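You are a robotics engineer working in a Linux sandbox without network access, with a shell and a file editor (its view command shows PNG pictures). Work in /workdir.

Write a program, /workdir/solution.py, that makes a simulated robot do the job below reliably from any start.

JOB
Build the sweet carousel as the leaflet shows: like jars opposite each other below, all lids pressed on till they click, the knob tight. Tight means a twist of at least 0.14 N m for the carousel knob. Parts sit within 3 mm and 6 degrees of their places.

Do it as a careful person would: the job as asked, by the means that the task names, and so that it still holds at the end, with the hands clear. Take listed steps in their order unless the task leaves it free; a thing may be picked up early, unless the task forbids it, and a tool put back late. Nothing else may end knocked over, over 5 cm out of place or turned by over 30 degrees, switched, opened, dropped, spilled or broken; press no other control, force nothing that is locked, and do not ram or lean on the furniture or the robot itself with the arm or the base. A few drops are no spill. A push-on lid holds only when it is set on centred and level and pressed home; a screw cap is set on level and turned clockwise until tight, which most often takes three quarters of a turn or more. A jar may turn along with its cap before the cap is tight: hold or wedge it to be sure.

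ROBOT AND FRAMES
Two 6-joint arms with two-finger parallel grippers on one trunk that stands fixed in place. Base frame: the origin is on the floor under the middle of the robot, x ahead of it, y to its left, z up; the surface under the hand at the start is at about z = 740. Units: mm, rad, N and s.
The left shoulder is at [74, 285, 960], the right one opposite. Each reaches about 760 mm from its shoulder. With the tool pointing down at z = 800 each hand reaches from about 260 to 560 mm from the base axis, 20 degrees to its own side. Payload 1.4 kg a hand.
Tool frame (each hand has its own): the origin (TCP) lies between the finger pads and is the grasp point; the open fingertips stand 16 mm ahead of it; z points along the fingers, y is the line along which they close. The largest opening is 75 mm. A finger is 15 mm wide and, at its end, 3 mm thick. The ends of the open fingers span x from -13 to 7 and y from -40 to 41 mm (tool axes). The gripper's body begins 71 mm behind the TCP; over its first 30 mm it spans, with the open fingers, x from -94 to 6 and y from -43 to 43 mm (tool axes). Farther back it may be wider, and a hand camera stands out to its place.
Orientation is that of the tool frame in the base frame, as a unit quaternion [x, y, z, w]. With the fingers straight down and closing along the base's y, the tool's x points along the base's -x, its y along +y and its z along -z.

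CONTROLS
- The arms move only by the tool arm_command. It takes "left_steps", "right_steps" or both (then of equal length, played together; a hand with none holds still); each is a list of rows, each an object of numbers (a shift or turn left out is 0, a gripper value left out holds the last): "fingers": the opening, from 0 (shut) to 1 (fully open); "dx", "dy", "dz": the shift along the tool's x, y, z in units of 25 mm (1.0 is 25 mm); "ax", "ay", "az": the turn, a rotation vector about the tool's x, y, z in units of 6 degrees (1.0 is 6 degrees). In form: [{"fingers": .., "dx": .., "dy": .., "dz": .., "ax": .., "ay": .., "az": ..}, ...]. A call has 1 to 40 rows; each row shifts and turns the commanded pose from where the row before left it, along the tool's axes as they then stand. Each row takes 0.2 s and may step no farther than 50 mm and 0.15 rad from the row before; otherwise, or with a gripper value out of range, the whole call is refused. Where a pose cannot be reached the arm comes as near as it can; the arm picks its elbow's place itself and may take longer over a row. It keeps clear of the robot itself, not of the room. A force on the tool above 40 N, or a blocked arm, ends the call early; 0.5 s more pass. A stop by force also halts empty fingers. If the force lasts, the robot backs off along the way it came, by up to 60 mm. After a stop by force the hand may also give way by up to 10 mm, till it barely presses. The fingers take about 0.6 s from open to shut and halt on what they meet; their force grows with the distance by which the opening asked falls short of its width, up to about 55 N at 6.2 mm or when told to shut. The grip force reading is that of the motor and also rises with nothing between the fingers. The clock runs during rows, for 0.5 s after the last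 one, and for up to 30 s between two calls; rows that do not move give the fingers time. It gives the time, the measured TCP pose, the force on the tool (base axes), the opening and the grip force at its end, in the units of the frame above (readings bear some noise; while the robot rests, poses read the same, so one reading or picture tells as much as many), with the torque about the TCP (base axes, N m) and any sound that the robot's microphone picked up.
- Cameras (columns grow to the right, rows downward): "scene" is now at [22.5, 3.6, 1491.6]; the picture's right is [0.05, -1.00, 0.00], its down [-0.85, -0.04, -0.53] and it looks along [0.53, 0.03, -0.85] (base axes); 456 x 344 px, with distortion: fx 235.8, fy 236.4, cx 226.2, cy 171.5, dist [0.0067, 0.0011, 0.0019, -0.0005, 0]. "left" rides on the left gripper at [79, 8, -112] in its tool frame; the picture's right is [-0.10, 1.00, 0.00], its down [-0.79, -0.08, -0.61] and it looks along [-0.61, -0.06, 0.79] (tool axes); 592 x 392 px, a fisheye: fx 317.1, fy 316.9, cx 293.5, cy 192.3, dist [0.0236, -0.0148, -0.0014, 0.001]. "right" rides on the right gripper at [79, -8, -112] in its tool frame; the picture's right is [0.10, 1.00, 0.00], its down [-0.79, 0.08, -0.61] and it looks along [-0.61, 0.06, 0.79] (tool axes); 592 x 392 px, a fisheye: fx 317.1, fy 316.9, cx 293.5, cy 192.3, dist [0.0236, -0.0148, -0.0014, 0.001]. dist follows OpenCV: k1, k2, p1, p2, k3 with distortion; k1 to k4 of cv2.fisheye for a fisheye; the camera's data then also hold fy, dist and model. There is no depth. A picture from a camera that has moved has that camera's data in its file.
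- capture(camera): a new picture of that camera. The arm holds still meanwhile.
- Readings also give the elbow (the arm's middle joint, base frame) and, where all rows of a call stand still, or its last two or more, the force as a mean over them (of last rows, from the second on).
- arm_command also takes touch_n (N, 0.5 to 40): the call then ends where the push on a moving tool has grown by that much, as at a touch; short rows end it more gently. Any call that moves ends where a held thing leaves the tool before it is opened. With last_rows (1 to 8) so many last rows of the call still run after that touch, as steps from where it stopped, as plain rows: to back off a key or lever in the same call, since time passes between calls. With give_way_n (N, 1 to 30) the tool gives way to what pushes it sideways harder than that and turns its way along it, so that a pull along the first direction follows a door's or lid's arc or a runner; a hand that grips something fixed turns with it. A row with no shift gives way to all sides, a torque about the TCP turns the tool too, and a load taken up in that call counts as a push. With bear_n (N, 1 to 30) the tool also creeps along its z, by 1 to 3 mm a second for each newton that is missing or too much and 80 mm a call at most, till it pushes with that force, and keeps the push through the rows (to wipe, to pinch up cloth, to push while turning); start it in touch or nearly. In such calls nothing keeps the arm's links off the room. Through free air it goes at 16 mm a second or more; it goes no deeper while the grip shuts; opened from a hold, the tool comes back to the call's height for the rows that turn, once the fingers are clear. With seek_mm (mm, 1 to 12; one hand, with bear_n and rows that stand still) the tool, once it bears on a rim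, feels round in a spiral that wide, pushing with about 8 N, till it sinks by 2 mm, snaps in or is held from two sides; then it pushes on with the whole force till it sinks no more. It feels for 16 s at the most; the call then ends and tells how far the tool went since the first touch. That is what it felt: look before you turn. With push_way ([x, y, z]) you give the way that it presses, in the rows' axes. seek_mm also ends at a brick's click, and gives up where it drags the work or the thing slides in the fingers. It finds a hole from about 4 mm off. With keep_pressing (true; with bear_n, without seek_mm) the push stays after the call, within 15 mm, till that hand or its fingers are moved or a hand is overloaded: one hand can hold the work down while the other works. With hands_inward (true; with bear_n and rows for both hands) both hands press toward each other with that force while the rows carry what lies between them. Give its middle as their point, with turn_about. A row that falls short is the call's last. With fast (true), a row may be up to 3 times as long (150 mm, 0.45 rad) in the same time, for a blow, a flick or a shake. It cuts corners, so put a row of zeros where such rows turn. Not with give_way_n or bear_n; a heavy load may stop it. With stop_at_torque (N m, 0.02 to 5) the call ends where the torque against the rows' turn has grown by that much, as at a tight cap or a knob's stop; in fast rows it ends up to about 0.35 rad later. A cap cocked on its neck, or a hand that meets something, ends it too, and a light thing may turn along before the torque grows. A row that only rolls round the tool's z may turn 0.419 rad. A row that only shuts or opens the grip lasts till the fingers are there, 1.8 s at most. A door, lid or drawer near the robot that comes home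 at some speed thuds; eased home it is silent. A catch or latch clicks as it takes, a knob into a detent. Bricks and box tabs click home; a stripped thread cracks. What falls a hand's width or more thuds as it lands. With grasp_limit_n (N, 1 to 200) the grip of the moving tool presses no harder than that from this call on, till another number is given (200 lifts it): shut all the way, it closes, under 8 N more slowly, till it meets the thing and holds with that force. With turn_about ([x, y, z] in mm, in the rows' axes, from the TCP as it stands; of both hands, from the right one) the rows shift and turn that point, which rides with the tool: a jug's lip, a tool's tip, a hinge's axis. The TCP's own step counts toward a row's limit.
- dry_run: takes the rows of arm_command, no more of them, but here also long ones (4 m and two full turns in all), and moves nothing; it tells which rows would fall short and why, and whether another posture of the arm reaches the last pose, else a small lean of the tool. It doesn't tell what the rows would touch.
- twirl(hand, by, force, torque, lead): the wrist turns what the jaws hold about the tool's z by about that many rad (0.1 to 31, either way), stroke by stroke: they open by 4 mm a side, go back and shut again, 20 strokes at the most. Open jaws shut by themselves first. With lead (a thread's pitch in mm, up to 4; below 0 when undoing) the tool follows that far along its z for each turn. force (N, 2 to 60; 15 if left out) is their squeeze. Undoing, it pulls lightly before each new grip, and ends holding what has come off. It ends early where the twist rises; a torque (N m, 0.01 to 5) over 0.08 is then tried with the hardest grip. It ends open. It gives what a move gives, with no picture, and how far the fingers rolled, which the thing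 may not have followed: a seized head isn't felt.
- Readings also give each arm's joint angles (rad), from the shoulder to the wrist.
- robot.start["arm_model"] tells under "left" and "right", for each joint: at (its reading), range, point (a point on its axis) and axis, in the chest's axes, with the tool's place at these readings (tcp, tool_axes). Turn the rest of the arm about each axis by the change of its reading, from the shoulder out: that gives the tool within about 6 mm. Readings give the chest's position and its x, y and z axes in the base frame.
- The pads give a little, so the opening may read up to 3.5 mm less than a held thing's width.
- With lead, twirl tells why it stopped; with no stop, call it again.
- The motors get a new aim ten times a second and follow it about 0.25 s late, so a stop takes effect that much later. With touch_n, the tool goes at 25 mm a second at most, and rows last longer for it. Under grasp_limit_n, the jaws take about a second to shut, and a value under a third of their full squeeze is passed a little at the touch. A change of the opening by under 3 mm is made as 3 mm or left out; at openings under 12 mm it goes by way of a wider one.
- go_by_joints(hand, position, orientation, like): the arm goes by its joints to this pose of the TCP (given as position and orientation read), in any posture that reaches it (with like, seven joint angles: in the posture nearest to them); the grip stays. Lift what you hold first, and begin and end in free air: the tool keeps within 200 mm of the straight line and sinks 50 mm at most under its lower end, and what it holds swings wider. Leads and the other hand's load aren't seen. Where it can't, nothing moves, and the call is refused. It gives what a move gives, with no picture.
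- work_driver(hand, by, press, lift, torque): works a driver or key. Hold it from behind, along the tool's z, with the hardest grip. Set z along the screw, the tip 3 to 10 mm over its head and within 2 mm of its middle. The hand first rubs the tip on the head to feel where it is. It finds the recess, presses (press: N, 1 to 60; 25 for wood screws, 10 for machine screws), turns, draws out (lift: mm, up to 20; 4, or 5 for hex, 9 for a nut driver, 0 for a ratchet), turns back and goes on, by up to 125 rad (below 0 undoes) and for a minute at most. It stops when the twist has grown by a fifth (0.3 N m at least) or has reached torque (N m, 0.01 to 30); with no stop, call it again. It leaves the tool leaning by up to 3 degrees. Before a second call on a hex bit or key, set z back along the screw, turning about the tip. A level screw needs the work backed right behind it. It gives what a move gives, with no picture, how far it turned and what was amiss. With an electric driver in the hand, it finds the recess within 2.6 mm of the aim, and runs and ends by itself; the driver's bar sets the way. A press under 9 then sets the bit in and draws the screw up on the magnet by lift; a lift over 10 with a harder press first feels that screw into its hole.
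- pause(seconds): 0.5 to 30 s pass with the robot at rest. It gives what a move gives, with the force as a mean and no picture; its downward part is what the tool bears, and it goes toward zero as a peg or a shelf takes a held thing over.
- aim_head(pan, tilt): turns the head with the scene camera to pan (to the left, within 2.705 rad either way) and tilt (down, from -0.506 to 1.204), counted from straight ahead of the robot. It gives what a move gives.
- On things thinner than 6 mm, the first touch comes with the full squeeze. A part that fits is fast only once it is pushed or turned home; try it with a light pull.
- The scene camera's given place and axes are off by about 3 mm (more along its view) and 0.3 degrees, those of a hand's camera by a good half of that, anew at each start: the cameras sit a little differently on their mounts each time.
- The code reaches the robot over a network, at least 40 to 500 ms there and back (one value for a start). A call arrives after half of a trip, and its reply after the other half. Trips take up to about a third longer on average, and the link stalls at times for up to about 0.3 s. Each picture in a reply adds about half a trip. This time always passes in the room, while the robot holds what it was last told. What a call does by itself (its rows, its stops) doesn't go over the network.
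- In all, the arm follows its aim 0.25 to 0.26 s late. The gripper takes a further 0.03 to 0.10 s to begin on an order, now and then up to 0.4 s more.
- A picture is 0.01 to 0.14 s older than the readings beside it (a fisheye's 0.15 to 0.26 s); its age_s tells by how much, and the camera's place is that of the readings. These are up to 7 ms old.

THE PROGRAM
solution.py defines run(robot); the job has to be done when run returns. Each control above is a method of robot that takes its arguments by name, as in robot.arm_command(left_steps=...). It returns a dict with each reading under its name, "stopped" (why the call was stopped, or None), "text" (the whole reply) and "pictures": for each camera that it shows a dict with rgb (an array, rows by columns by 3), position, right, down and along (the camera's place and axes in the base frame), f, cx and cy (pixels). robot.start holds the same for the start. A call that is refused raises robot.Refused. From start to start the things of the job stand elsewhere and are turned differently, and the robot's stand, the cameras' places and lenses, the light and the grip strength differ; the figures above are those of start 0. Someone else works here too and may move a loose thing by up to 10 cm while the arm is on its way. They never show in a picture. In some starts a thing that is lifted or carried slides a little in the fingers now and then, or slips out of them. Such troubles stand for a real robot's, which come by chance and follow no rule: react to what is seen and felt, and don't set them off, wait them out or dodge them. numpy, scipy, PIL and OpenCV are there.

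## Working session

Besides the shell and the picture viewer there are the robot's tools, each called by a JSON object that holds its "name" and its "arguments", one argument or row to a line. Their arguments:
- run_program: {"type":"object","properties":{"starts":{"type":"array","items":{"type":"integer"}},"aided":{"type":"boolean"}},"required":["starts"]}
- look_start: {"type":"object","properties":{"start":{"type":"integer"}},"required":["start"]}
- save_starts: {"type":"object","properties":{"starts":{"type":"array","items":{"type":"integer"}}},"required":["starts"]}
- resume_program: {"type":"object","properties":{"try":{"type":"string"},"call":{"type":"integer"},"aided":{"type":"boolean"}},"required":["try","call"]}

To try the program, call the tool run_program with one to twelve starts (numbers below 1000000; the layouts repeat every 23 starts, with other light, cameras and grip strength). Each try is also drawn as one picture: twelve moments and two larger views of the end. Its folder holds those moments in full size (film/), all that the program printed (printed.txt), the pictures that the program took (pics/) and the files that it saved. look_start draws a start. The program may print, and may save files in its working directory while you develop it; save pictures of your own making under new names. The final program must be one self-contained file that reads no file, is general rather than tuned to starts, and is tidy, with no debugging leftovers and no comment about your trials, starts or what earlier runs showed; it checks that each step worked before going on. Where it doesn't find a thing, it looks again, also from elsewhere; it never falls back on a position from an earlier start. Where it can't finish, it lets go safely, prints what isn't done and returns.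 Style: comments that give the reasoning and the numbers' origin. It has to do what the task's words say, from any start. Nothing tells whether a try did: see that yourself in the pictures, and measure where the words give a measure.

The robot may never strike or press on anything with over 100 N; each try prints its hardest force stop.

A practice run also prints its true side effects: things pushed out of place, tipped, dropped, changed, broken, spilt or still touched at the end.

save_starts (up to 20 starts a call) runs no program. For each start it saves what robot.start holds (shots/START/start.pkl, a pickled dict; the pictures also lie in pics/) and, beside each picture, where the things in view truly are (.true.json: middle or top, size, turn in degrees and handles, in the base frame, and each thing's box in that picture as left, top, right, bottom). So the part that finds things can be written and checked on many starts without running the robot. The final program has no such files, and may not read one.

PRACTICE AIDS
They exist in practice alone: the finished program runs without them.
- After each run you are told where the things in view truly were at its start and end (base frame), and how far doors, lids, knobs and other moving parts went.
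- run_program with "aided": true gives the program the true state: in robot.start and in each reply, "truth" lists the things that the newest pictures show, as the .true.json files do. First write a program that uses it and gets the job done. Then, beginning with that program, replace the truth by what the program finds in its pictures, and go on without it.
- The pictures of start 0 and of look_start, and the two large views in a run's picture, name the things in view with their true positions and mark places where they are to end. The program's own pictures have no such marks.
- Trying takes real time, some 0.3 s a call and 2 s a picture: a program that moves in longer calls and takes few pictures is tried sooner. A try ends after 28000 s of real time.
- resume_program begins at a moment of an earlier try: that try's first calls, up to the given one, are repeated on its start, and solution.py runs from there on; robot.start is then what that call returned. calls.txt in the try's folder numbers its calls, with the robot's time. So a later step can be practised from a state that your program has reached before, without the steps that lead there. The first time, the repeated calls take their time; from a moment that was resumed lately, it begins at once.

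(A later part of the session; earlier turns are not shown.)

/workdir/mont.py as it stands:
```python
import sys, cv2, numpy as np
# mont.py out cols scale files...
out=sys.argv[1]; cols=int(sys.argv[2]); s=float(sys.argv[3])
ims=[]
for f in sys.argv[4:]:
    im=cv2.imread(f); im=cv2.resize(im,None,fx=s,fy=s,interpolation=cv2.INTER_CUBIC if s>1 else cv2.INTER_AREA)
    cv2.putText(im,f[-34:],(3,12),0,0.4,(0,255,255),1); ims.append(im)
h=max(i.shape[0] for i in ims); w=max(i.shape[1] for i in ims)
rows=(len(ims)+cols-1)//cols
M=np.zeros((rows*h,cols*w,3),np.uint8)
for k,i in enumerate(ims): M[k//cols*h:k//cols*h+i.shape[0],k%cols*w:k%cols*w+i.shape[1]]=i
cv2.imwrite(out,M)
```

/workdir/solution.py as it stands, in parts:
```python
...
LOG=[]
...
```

View /workdir/v/a.png

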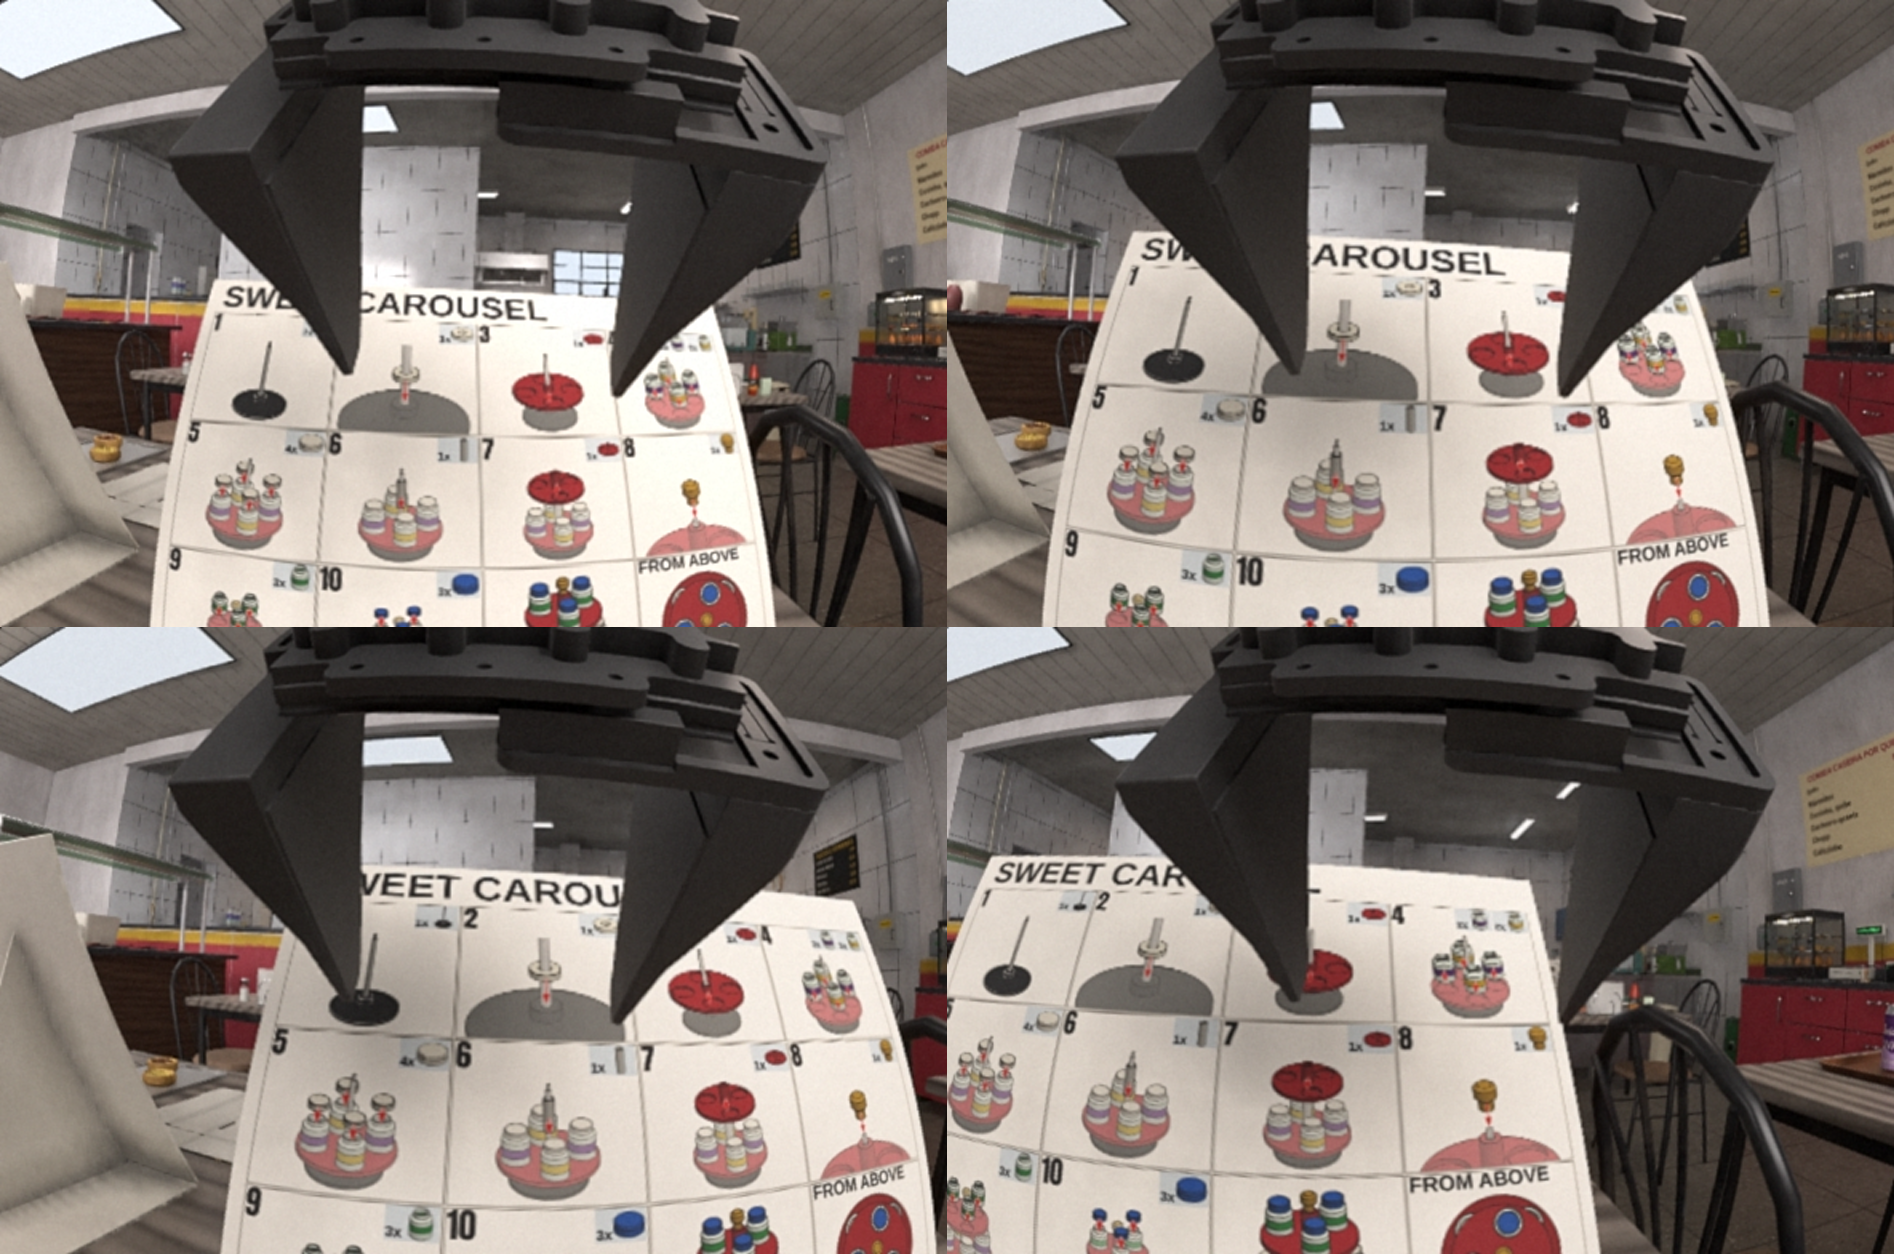

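```bash
cd /workdir; mkdir -p dev; cat > dev/kinfit.py <<'E'
import pickle,numpy as np
from scipy.spatial.transform import Rotation as Rot
from scipy.optimize import least_squares
D=[]
for s in range(23):
    st=pickle.load(open(f'shots/{s}/start.pkl','rb')); D.append(st)
D+=pickle.load(open('runs/004_start0/log.pkl','rb'))
def Ry(a): c,s=np.cos(a),np.sin(a); return np.array([[c,0,s],[0,1,0],[-s,0,c]])
def Rz(a): c,s=np.cos(a),np.sin(a); return np.array([[c,-s,0],[s,c,0],[0,0,1]])
def Rx(a): c,s=np.cos(a),np.sin(a); return np.array([[1,0,0],[0,c,-s],[0,s,c]])
def fk(h,q,P,sg):
    m=1 if h=='right' else -1
    p=np.array([60,-300*m,960.]); R=Rz(m*q[0])
    p=p+R@[P[0],0,0]; R=R@Ry(q[1])
    p=p+R@[0,0,P[1]]; R=R@Ry(q[3])
    p=p+R@[-P[2],0,P[3]]; R=R@Ry(q[4])
    p=p+R@[0,0,P[4]]; R=R@Rx(sg[0]*m*(q[5]-np.pi/2))
    R=R@Rz(sg[1]*m*q[6])
    p=p+R@[P[5],0,P[6]]
    return p,R
for sg in [(1,1),(1,-1),(-1,1),(-1,-1)]:
    def res(P):
        o=[]
        for d in D:
            for h in('left','right'):
                p,R=fk(h,d[h+'_joint angles'],P,sg)
                o+=list(p-d[h+'_position'])+list(300*Rot.from_matrix(R.T@Rot.from_quat(d[h+'_orientation']).as_matrix()).as_rotvec())
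        return np.array(o)
    r=least_squares(res,[20,264,60,245,73,44,167]); print(sg,r.x.round(2),r.fun.std(),abs(r.fun).max())
for s in (0,5): print(D[s]['arm_model']['left']['point'],D[s]['arm_model']['right']['point'])
for s in range(6):
  for h in ('left','right'):
    st=D[s];R=Rot.from_quat(st[h+'_orientation']).as_matrix();pc=st['pictures'][h]
    print(s,h,(R.T@(pc['position']-st[h+'_position'])).round(2),(R.T@pc['right']).round(3),(R.T@pc['along']).round(3),pc['f'],pc['fy'],pc['cx'],pc['cy'],pc['dist'])
E
python3 dev/kinfit.py
```

```text
(1, 1) [ 20.45 263.8   60.07 244.46  71.81  43.91 168.51] 0.28814083854335787 0.8899182404911723
(1, -1) [-160.42  294.44   63.72  358.31   31.38  -30.28  222.31] 120.46420983130211 518.0999355814687
(-1, 1) [  20.64  263.87   59.89  244.27  408.62   43.9  -168.5 ] 3.862272299947317 39.15876765562653
(-1, -1) [-159.56  294.39   63.4   357.62  497.77  -30.15 -244.42] 120.52377395425817 518.0973649699749
[[60.0, 300.0, -40.9], [73.7, 285.4, 0.0], [73.7, 285.4, 0.0], [143.0, 211.3, 243.7], [314.6, 28.0, 267.6], [342.0, -1.2, 194.0], [315.3, 27.5, 158.3]] [[60.0, -300.0, -40.9], [79.6, -295.8, 0.0], [79.6, -295.8, 0.0], [113.2, -288.7, 261.7], [359.5, -236.6, 245.6], [398.5, -228.3, 171.8], [360.0, -236.2, 136.3]]
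[[60.0, 300.0, -40.9], [77.5, 290.3, 0.0], [77.5, 290.3, 0.0], [124.6, 264.4, 258.5], [345.1, 142.9, 274.1], [380.6, 123.3, 200.7], [346.6, 142.3, 164.8]] [[60.0, -300.0, -40.9], [77.5, -290.3, 0.0], [77.5, -290.3, 0.0], [125.8, -263.5, 258.2], [346.2, -141.4, 245.9], [381.4, -122.0, 172.3], [347.0, -140.7, 136.6]]
0 left [  79.52    8.99 -112.78] [-0.096  0.995  0.   ] [-0.61  -0.059  0.79 ] 317.1 316.9 293.5 192.3 [ 0.0236 -0.0148 -0.0014  0.001 ]
0 right [  78.86   -7.57 -112.96] [ 0.098  0.995 -0.001] [-0.61   0.061  0.79 ] 317.1 316.9 293.5 192.3 [ 0.0236 -0.0148 -0.0014  0.001 ]
1 left [  80.32    7.87 -113.1 ] [-0.097  0.995 -0.002] [-0.61  -0.058  0.79 ] 317.1 316.9 293.5 192.3 [ 0.0236 -0.0148 -0.0014  0.001 ]
1 right [  78.8    -7.72 -112.85] [ 0.098  0.995 -0.001] [-0.61  0.06  0.79] 317.1 316.9 293.5 192.3 [ 0.0236 -0.0148 -0.0014  0.001 ]
2 left [  77.7     7.82 -113.05] [-0.097  0.995 -0.002] [-0.61  -0.058  0.791] 317.1 316.9 293.5 192.3 [ 0.0236 -0.0148 -0.0014  0.001 ]
2 right [  78.88   -7.68 -113.05] [0.099 0.995 0.001] [-0.609  0.06   0.791] 317.1 316.9 293.5 192.3 [ 0.0236 -0.0148 -0.0014  0.001 ]
3 left [  79.79    7.54 -112.92] [-0.096  0.995  0.002] [-0.609 -0.06   0.791] 317.1 316.9 293.5 192.3 [ 0.0236 -0.0148 -0.0014  0.001 ]
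3 right [  78.89   -7.77 -113.21] [ 0.098  0.995 -0.   ] [-0.608  0.06   0.792] 317.1 316.9 293.5 192.3 [ 0.0236 -0.0148 -0.0014  0.001 ]
4 left [  78.32    6.92 -112.94] [-0.095  0.995  0.   ] [-0.607 -0.058  0.792] 317.1 316.9 293.5 192.3 [ 0.0236 -0.0148 -0.0014  0.001 ]
4 right [  79.2    -7.72 -112.85] [ 0.098  0.995 -0.001] [-0.608  0.061  0.791] 317.1 316.9 293.5 192.3 [ 0.0236 -0.0148 -0.0014  0.001 ]
5 left [  80.      7.08 -113.01] [-0.097  0.995 -0.002] [-0.609 -0.057  0.791] 317.1 316.9 293.5 192.3 [ 0.0236 -0.0148 -0.0014  0.001 ]
5 right [  79.05   -7.65 -112.92] [ 0.099  0.995 -0.001] [-0.609  0.061  0.791] 317.1 316.9 293.5 192.3 [ 0.0236 -0.0148 -0.0014  0.001 ]
```

```bash
cd /workdir; cat > dev/xbase.py <<'E'
import numpy as np, pickle, time, cv2
from scipy.spatial.transform import Rotation as Rot
np.set_printoptions(suppress=True,precision=2,linewidth=200)
def Ry(a): c,s=np.cos(a),np.sin(a); return np.array([[c,0,s],[0,1,0],[-s,0,c]])
def Rz(a): c,s=np.cos(a),np.sin(a); return np.array([[c,-s,0],[s,c,0],[0,0,1]])
def Rx(a): c,s=np.cos(a),np.sin(a); return np.array([[1,0,0],[0,c,-s],[0,s,c]])
MIR={'left':-1,'right':1}
QLO=np.array([-2.58,-1.535,0.035,-1.535,0.035,-2.059]);QHI=np.array([3.02,2.059,3.054,1.535,3.106,2.059])
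def fk(h,q):
    m=MIR[h]
    p=np.array([60,-300*m,960.]); R=Rz(m*q[0])
    p=p+R@[20.2,0,0]; R=R@Ry(q[1])
    p=p+R@[0,0,263.9]; R=R@Ry(q[2])
    p=p+R@[-60,0,244.7]; R=R@Ry(q[3])
    p=p+R@[0,0,71.8]; R=R@Rx(m*(q[4]-np.pi/2))@Rz(m*q[5])
    return p+R@[43.9,0,168.5],R
def ik(h,p,R):
    m=MIR[h]
    w=np.asarray(p,float)-R@[43.9,0,168.5]-[60,-300*m,960.]
    q1=np.arctan2(w[1],w[0]); A=Rz(-q1)@R
    a=np.arcsin(-A[1,2]); phi=np.arctan2(A[0,2],A[2,2])%(2*np.pi); b=np.arctan2(A[1,0],A[1,1])
    r=np.hypot(w[0],w[1])-20.2-71.8*np.sin(phi); z=w[2]-71.8*np.cos(phi)
    L1,L2=263.9,np.hypot(60,244.7); c=(r*r+z*z-L1*L1-L2*L2)/(2*L1*L2)
    if abs(c)>1: return None
    e=np.arccos(c); q2=np.arctan2(r,z)-np.arctan2(L2*np.sin(e),L1+L2*np.cos(e)); q3=e+np.arctan2(60,244.7)
    q=np.array([m*q1,q2,q3,phi-q2-q3,m*a+np.pi/2,m*b])
    return q if (q>QLO).all() and (q<QHI).all() else None
def ori(heading,lean,roll=0):
    return Rz(heading)@Ry(np.pi-lean)@Rz(roll)
def rows_to(p0,R0,p1,R1,step=30,astep=0.1):
    rv=Rot.from_matrix(R0.T@R1).as_rotvec()
    n=int(max(1,np.ceil(np.linalg.norm(p1-p0)/step),np.ceil(np.linalg.norm(rv)/astep)))
    rows=[];R=R0.copy()
    for i in range(n):
        d=R.T@(p1-p0)/n/25; a=rv/n/np.radians(6)
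        rows.append(dict(dx=d[0],dy=d[1],dz=d[2],ax=a[0],ay=a[1],az=a[2]))
        R=R@Rot.from_rotvec(rv/n).as_matrix()
    return [{k:float(v) for k,v in r.items()} for r in rows]
class X:
    def __init__(s,robot):
        s.r=robot; s.last=robot.start; s.LOG=[('start',None,robot.start)]
        s.cmd={h:(np.array(s.last[h+'_position']),Rot.from_quat(s.last[h+'_orientation']).as_matrix()) for h in MIR}
        s.truth=robot.start.get('truth')
    def pose(s,h): return np.array(s.last[h+'_position']),Rot.from_quat(s.last[h+'_orientation']).as_matrix()
    def call(s,name,**k):
        r=getattr(s.r,name)(**k)
        if 'left_position' in r: s.last=r
        s.LOG.append((name,k,r)); return r
    def rep(s,h,tag=''):
        r=s.last; p,R=s.cmd[h]; pm,Rm=s.pose(h)
        print(len(s.LOG)-1,tag,h,'t',r['time'],'p',pm,'err',pm-p,np.degrees(Rot.from_matrix(Rm@R.T).as_rotvec()),'F',r[h+'_force'],'w',r[h+'_gripper_width'],r[h+'_gripper_force'],r['stopped'],[l for l in r['text'].split('\n') if not l.startswith(('left','right','chest','head','time'))])
    def go(s,h,p,R=None,step=35,astep=0.12,fingers=None,wait=0,**k):
        p=np.array(p,float); R=s.cmd[h][1] if R is None else R
        rows=rows_to(*s.cmd[h],p,R,step,astep)+[{'dx':0.0} for _ in range(wait)]
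        if fingers is not None: rows[0]['fingers']=fingers
        for i in range(0,len(rows),40):
            r=s.call('arm_command',**{h+'_steps':rows[i:i+40]},**k)
            if r['stopped']: break
        s.cmd[h]=(p,R); s.rep(h,'go')
        if r['stopped']: s.cmd[h]=s.pose(h)
        return r
    def grip(s,h,f,**k):
        r=s.call('arm_command',**{h+'_steps':[{'fingers':f},{'dx':0.0}]},**k); s.rep(h,'grip'); return r
    def pic(s,c): return s.call('capture',camera=c)['pictures'][c]
    def save(s): pickle.dump(s.LOG,open('log.pkl','wb'))
    def find(s,n): return [np.array(t['centre']) for t in s.truth if t['name']==n]
def heading(h,p): return np.arctan2(p[1]+300*MIR[h],p[0]-60)
E
cat > dev/x1.py <<'E'
def run(robot):
    x=X(robot)
    try:
        x.go('left',[200,480,1000],ori(0.9,0)); x.go('right',[200,-480,1000],ori(-0.9,0))
        x.call('aim_head',pan=0.0,tilt=1.0); x.pic('scene')
        def look(h,p,lean=0,roll=0,hd=None):
            R=ori(heading(h,p) if hd is None else hd,lean,roll)
            if ik(h,p,R) is None: print('no ik',p,lean,roll); return
            x.go(h,p,R); x.pic(h)
        for a in [([354,-400,900],),([354,-422,800],),([350,-338,840],),([400,-330,850],0.7),([499,-400,850],0.3),([470,-400,850],0.8),([425,-243,800],),([400,-243,850],0,1.2),([400,-243,850],0,-1.2),
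                  ([300,-200,900],),([262,-175,830],),([280,-165,830],0.7),([320,-148,850],),([310,-91,850],),([330,-70,860],0.7),([340,21,860],0.3),([440,-60,860],0.7),([470,-60,850],0.9),([470,-150,900],0.3),([300,-300,1000],),([420,-300,1000],0,1.0)]:
            look('right',*a)
        x.go('right',[200,-480,1000],ori(-0.9,0))
        for a in [([400,400,900],),([510,402,820],0.1),([470,390,820],0.7),([363,173,900],),([363,173,840],),([400,160,850],0.7),([340,21,860],),([340,21,790],),([360,0,800],0.6),([430,60,900],0.5),([470,40,1000],0.7),([510,10,1010],0.7),([510,10,1010],1.0),([400,150,1000],0.0,0.8),([300,250,1000],0.0,-0.8)]:
            look('left',*a)
    finally: x.save()
E
cat dev/xbase.py dev/x1.py > solution.py
```

```text
(no output)
```

{"name": "run_program", "arguments": {
  "starts": [0],
  "aided": true
}}

```text
start 0: the program ran to its end; ended at 112 s after 75 calls; force stops 0; side effects: none; picture: runs/005_start0/film.png
truly, at the start (base frame, mm): carousel foot middle [530.0, -7.0, 850.0], turned -87.0 degrees; nylon washer middle [340.0, 21.0, 744.0], turned 62.0 degrees; large carousel tier middle [510.0, 402.0, 755.0], turned -21.0 degrees; lemon drop jar middle [576.0, 141.0, 774.0], turned -69.0 degrees; grape drop jar middle [609.0, -131.0, 774.0], turned -95.0 degrees; lemon drop jar middle [499.0, -400.0, 774.0], turned -90.0 degrees; grape drop jar middle [559.0, -501.0, 774.0], turned 8.0 degrees; small carousel tier middle [363.0, 173.0, 770.0], turned -90.0 degrees; mint drop jar middle [589.0, -389.0, 768.0], turned -18.0 degrees; mint drop jar middle [530.0, -186.0, 768.0], turned 95.0 degrees; mint drop jar middle [350.0, -338.0, 768.0], turned 18.0 degrees; spindle sleeve middle [310.0, -91.0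, 777.0], turned 125.0 degrees; large jar lid middle [397.0, -143.0, 747.0], turned -179.0 degrees; large jar lid middle [512.0, -280.0, 747.0], turned -71.0 degrees; large jar lid middle [425.0, -243.0, 747.0], turned 22.0 degrees; large jar lid middle [354.0, -422.0, 747.0], turned 66.0 degrees
truly, at the end (base frame, mm): carousel foot middle [530.0, -7.0, 850.0], turned -87.0 degrees; nylon washer middle [340.0, 21.0, 744.0], turned 62.0 degrees; large carousel tier middle [510.0, 402.0, 755.0], turned -21.0 degrees; lemon drop jar middle [576.0, 141.0, 774.0], turned -69.0 degrees; grape drop jar middle [609.0, -131.0, 774.0], turned -95.0 degrees; lemon drop jar middle [419.0, -395.0, 774.0], turned -89.0 degrees; grape drop jar middle [559.0, -501.0, 774.0], turned 8.0 degrees; small carousel tier middle [363.0, 173.0, 770.0], turned -90.0 degrees; mint drop jar middle [589.0, -389.0, 768.0], turned -18.0 degrees; mint drop jar middle [530.0, -186.0, 768.0], turned 95.0 degrees; mint drop jar middle [350.0, -331.0, 768.0], turned 30.0 degrees; spindle sleeve middle [310.0, -91.0, 777.0], turned 125.0 degrees; large jar lid middle [397.0, -143.0, 747.0], turned -179.0 degrees; large jar lid middle [512.0, -280.0, 747.0], turned -71.0 degrees; large jar lid middle [425.0, -243.0, 747.0], turned 22.0 degrees; large jar lid middle [354.0, -422.0, 747.0], turned 66.0 degrees
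-0.2 -2.2 -2.2] [-0.64  1.51 -0.17] F [-3.5, -4.2, -0.5] w 75.0 0.1 None []
37 go right t 57.7 p [439.1 -61.5 849.1] err [ -0.9  -1.5 -10.9] [-1.69  2.45  0.15] F [0.1, 0.5, -1.3] w 75.0 0.1 None []
39 go right t 59.9 p [471.4 -58.2 850.2] err [1.4 1.8 0.2] [-0.83  0.92  0.16] F [0.8, 2.3, 1.1] w 75.0 0.0 None []
41 go right t 62.9 p [ 470.1 -149.1  895.2] err [ 0.1  0.9 -4.8] [-0.51  1.22  0.36] F [-3.3, -1.1, -1.4] w 75.0 0.0 None []
43 go right t 66.1 p [ 305.8 -296.2 1000.4] err [5.8 3.8 0.4] [-0.69  1.72  0.11] F [2.8, 0.7, 1.3] w 75.0 0.1 None []
45 go right t 69.6 p [ 426.3 -297.3  996.8] err [ 6.3  2.7 -3.2] [-1.17  0.25  0.48] F [-5.4, 0.2, -2.7] w 75.0 0.0 None []
47 go right t 73.0 p [ 207.1 -480.6 1007.2] err [ 7.1 -0.6  7.2] [-0.9   1.83 -0.13] F [1.4, -1.2, 1.9] w 75.0 0.0 None []
48 go left t 75.4 p [398.2 398.1 902.5] err [-1.8 -1.9  2.5] [ 0.07 -0.45  0.63] F [-3.9, -1.7, -0.1] w 75.0 0.1 None []
50 go left t 78.0 p [513.1 402.6 821.9] err [3.1 0.6 1.9] [-0.13 -0.63  0.44] F [2.7, -0.2, 0.9] w 75.0 0.1 None []
52 go left t 80.8 p [471.2 390.3 816.6] err [ 1.2  0.3 -3.4] [-0.25  0.44 -0.11] F [3.2, 1.7, -1.2] w 75.0 0.0 None []
54 go left t 84.1 p [363.1 174.  900.9] err [0.1 1.  0.9] [ 0.16 -0.38 -0.22] F [-3.4, 2.1, -1.2] w 75.0 0.0 None []
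56 go left t 86.1 p [365.9 173.3 843.7] err [2.9 0.3 3.7] [-0.05 -0.81 -0.1 ] F [-1.3, 0.2, 0.4] w 75.0 0.0 None []
58 go left t 89.0 p [400.1 159.9 848.3] err [ 0.1 -0.1 -1.7] [ 0.27  0.38 -0.01] F [2.6, -0.9, -0.1] w 75.0 0.1 None []
60 go left t 92.1 p [340.8  22.8 864.7] err [0.8 1.8 4.7] [-0.03 -0.36  0.12] F [-3.4, 4.1, -1.0] w 75.0 0.0 None []
62 go left t 94.1 p [344.   18.1 796.7] err [ 4.  -2.9  6.7] [-0.37 -0.59  0.23] F [-0.5, -0.1, 1.5] w 75.0 0.1 None []
64 go left t 97.0 p [360.    1.3 796.4] err [ 0.   1.3 -3.6] [0.7  0.28 0.27] F [2.2, -2.0, 0.0] w 75.0 0.1 None []
66 go left t 99.5 p [428.2  58.5 898.3] err [-1.8 -1.5 -1.7] [ 0.28  0.37 -0.6 ] F [1.1, -0.9, -0.1] w 75.0 0.1 None []
68 go left t 102.1 p [470.9  38.5 994. ] err [ 0.9 -1.5 -6. ] [ 0.38  0.63 -0.34] F [2.8, -1.9, 0.2] w 75.0 0.0 None []
70 go left t 104.2 p [ 511.3   11.4 1012.5] err [1.3 1.4 2.5] [-0.31 -0.56 -0.03] F [-4.8, 3.6, -2.4] w 75.0 0.1 None []
72 go left t 106.5 p [ 513.2   11.  1007.5] err [ 3.2  1.  -2.5] [0.36 0.32 0.12] F [4.8, -3.6, 2.2] w 75.0 0.0 None []
no ik [400, 150, 1000] 0.0 0.8
74 go left t 111.0 p [ 303.4  250.1 1000.2] err [3.4 0.1 0.2] [ 0.18 -0.19 -0.71] F [2.6, -0.3, 1.3] w 75.0 0.3 None []
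```

```bash
cd /workdir; cut -c1-170 runs/005_start0/printed.txt | head -20; P=runs/005_start0/pics; ls $P/*right.png | tail -n +2 | head -12 > /tmp/l1; python3 mont.py v/a.png 3 1.0 $(cat /tmp/l1); ls $P/*right.png | tail -n +14 > /tmp/l2; python3 mont.py v/b.png 3 1.0 $(cat /tmp/l2);  python3 mont.py v/c.png 3 1.0 $(ls $P/*left.png | tail -n +3)
```

```text
1 go left t 3.6 p [ 198.9  476.7 1001.1] err [-1.1 -3.3  1.1] [ 0.41  0.2  -0.13] F [-1.4, -1.8, -1.3] w 75.0 0.0 None []
2 go right t 6.2 p [ 199.5 -477.4  996.7] err [-0.5  2.6 -3.3] [ 0.    0.   -0.03] F [-1.3, 3.1, -2.5] w 75.0 0.0 None []
5 go right t 10.6 p [ 352.1 -398.9  901. ] err [-1.9  1.1  1. ] [ 0.36  0.06 -0.55] F [-1.4, 0.2, -0.2] w 75.0 0.1 None []
7 go right t 12.8 p [ 357.9 -419.4  802.7] err [3.9 2.6 2.7] [-0.22 -1.12  0.28] F [-1.2, 0.3, 2.0] w 75.0 0.1 None []
9 go right t 15.1 p [ 351.9 -337.2  835.4] err [ 1.9  0.8 -4.6] [ 0.35  0.09 -0.56] F [4.0, -0.8, -1.2] w 75.0 0.1 None []
11 go right t 17.9 p [ 399.4 -330.5  846.2] err [-0.6 -0.5 -3.8] [ 0.19  0.8  -0.39] F [1.6, -0.5, -0.5] w 75.0 0.1 None []
13 go right t 20.6 p [ 498.2 -398.6  852.5] err [-0.8  1.4  2.5] [ 0.09 -0.42  0.42] F [-6.4, 1.1, 0.0] w 75.0 0.2 None []
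15 go right t 23.4 p [ 469.4 -400.2  846.5] err [-0.6 -0.2 -3.5] [0.33 0.57 0.11] F [2.0, -0.2, -1.5] w 75.0 0.1 None []
17 go right t 26.6 p [ 425.3 -244.8  803.1] err [ 0.3 -1.8  3.1] [ 0.04 -0.57 -0.27] F [-0.4, -0.2, 0.0] w 75.0 0.1 None []
19 go right t 30.3 p [ 399.8 -242.4  846.8] err [-0.2  0.6 -3.2] [0.01 0.26 0.32] F [1.9, -0.2, -1.0] w 75.0 0.1 None []
21 go right t 36.0 p [ 400.2 -243.4  846.6] err [ 0.2 -0.4 -3.4] [-0.01  0.73 -0.61] F [2.0, 0.5, -0.3] w 75.0 0.0 None []
23 go right t 39.5 p [ 301.7 -200.8  898.9] err [ 1.7 -0.8 -1.1] [0.45 0.09 0.22] F [1.9, 0.0, 0.9] w 75.0 0.1 None []
25 go right t 41.8 p [ 264.6 -172.8  833.5] err [2.6 2.2 3.5] [ 0.63 -0.54 -0.17] F [1.0, -0.4, 1.3] w 75.0 0.0 None []
27 go right t 44.8 p [ 278.7 -165.4  830.8] err [-1.3 -0.4  0.8] [-1.17  2.08  0.12] F [0.5, 1.5, 0.9] w 75.0 0.0 None []
29 go right t 47.6 p [ 317.2 -148.1  850.7] err [-2.8 -0.1  0.7] [-0.37  1.8   0.32] F [-3.1, -2.2, 0.0] w 75.0 0.0 None []
31 go right t 49.8 p [308.5 -92.6 850.4] err [-1.5 -1.6  0.4] [-0.84  1.65 -0.13] F [-3.4, -2.4, -0.3] w 75.0 0.0 None []
33 go right t 52.6 p [330.9 -71.4 855.8] err [ 0.9 -1.4 -4.2] [-1.48  2.19 -0.43] F [3.4, 2.2, -0.1] w 75.0 0.1 None []
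35 go right t 55.0 p [339.8  18.8 857.8] err [-0.2 -2.2 -2.2] [-0.64  1.51 -0.17] F [-3.5, -4.2, -0.5] w 75.0 0.1 None []
37 go right t 57.7 p [439.1 -61.5 849.1] err [ -0.9  -1.5 -10.9] [-1.69  2.45  0.15] F [0.1, 0.5, -1.3] w 75.0 0.1 None []
39 go right t 59.9 p [471.4 -58.2 850.2] err [1.4 1.8 0.2] [-0.83  0.92  0.16] F [0.8, 2.3, 1.1] w 75.0 0.0 None []
```

View /workdir/v/a.png

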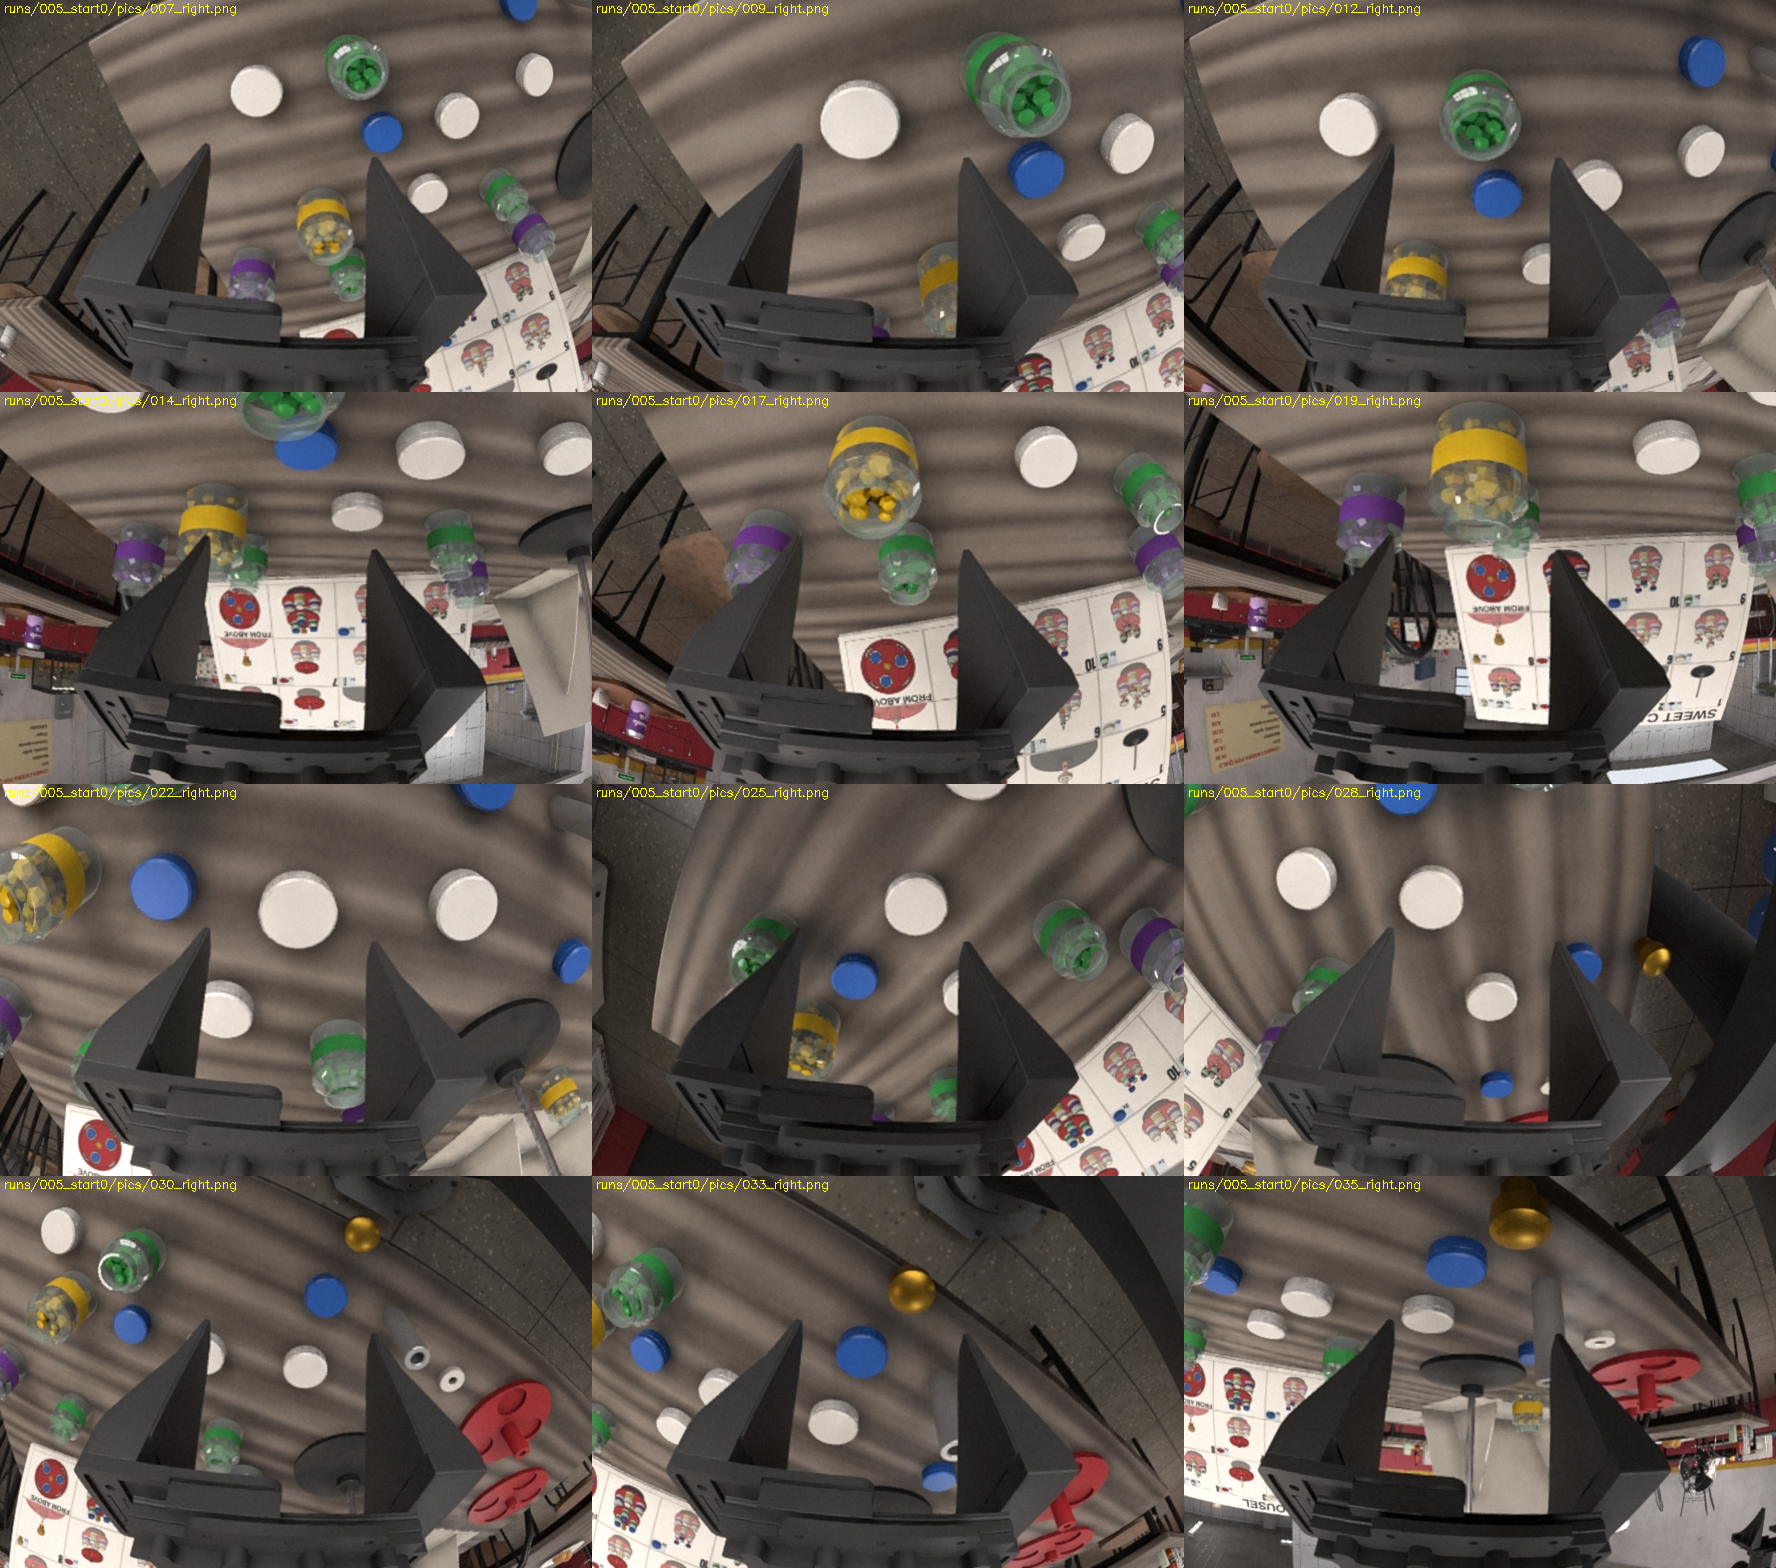

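View /workdir/v/c.png

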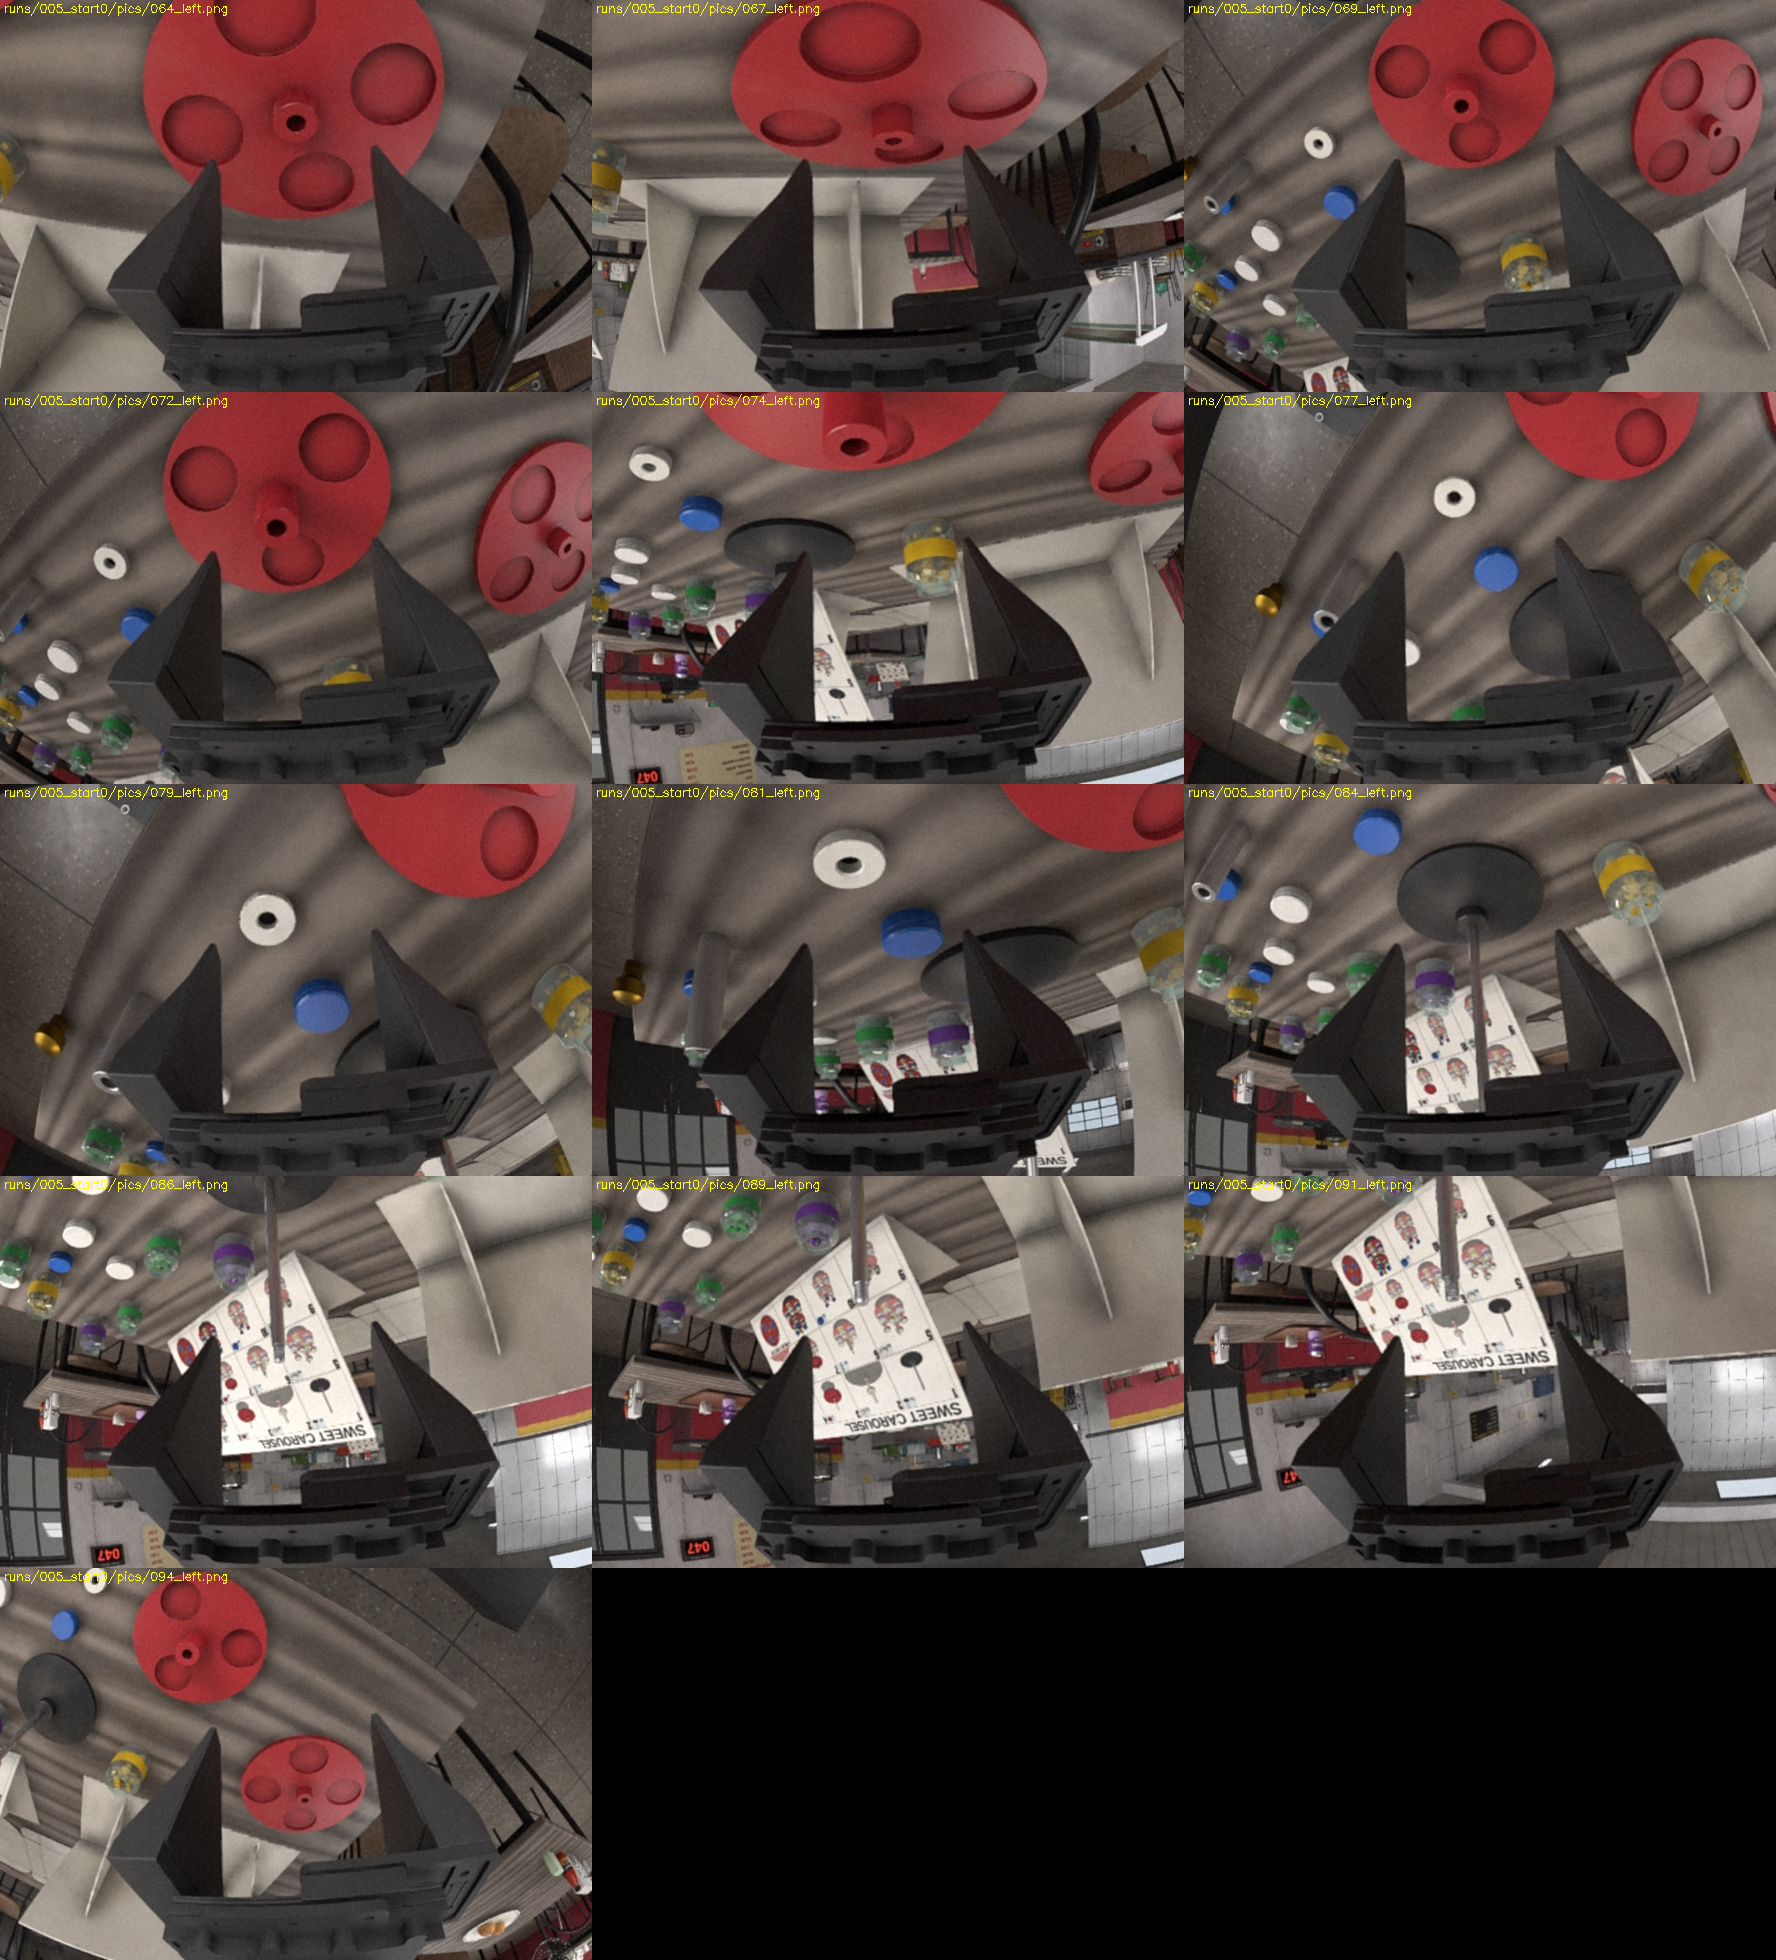

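```bash
cd /workdir; cat > crops.py <<'E'
import sys,cv2,numpy as np
# crops.py out cols size  file:cx:cy:half ...   (shown turned by 180 deg if F=1)
import os
out=sys.argv[1]; cols=int(sys.argv[2]); S=int(sys.argv[3]); ims=[]
for a in sys.argv[4:]:
    f,cx,cy,h=a.split(':'); im=cv2.imread(f); cx,cy,h=int(cx),int(cy),int(h)
    im=cv2.copyMakeBorder(im,200,200,200,200,0)[cy-h+200:cy+h+200,cx-h+200:cx+h+200]
    if os.environ.get('F'): im=im[::-1,::-1]
    ims.append(cv2.resize(im,(S,S),interpolation=cv2.INTER_CUBIC))
while len(ims)%cols: ims.append(np.zeros((S,S,3),np.uint8))
cv2.imwrite(out,np.vstack([np.hstack(ims[i:i+cols]) for i in range(0,len(ims),cols)]))
E
P=runs/005_start0/pics; F=1 python3 crops.py v/a.png 4 400 $P/091_left.png:266:90:45 $P/089_left.png:268:100:45 $P/035_right.png:336:40:45 $P/081_left.png:40:200:35 $P/081_left.png:257:78:45 $P/079_left.png:267:135:40 $P/019_right.png:295:75:80 $P/084_left.png:286:110:80 $P/064_left.png:296:115:45 $P/074_left.png:262:40:50 $P/009_right.png:422:88:65 $P/035_right.png:270:85:45;  python3 mont.py v/b.png 3 0.8 $(cat /tmp/l2)
```

```text
(no output)
```

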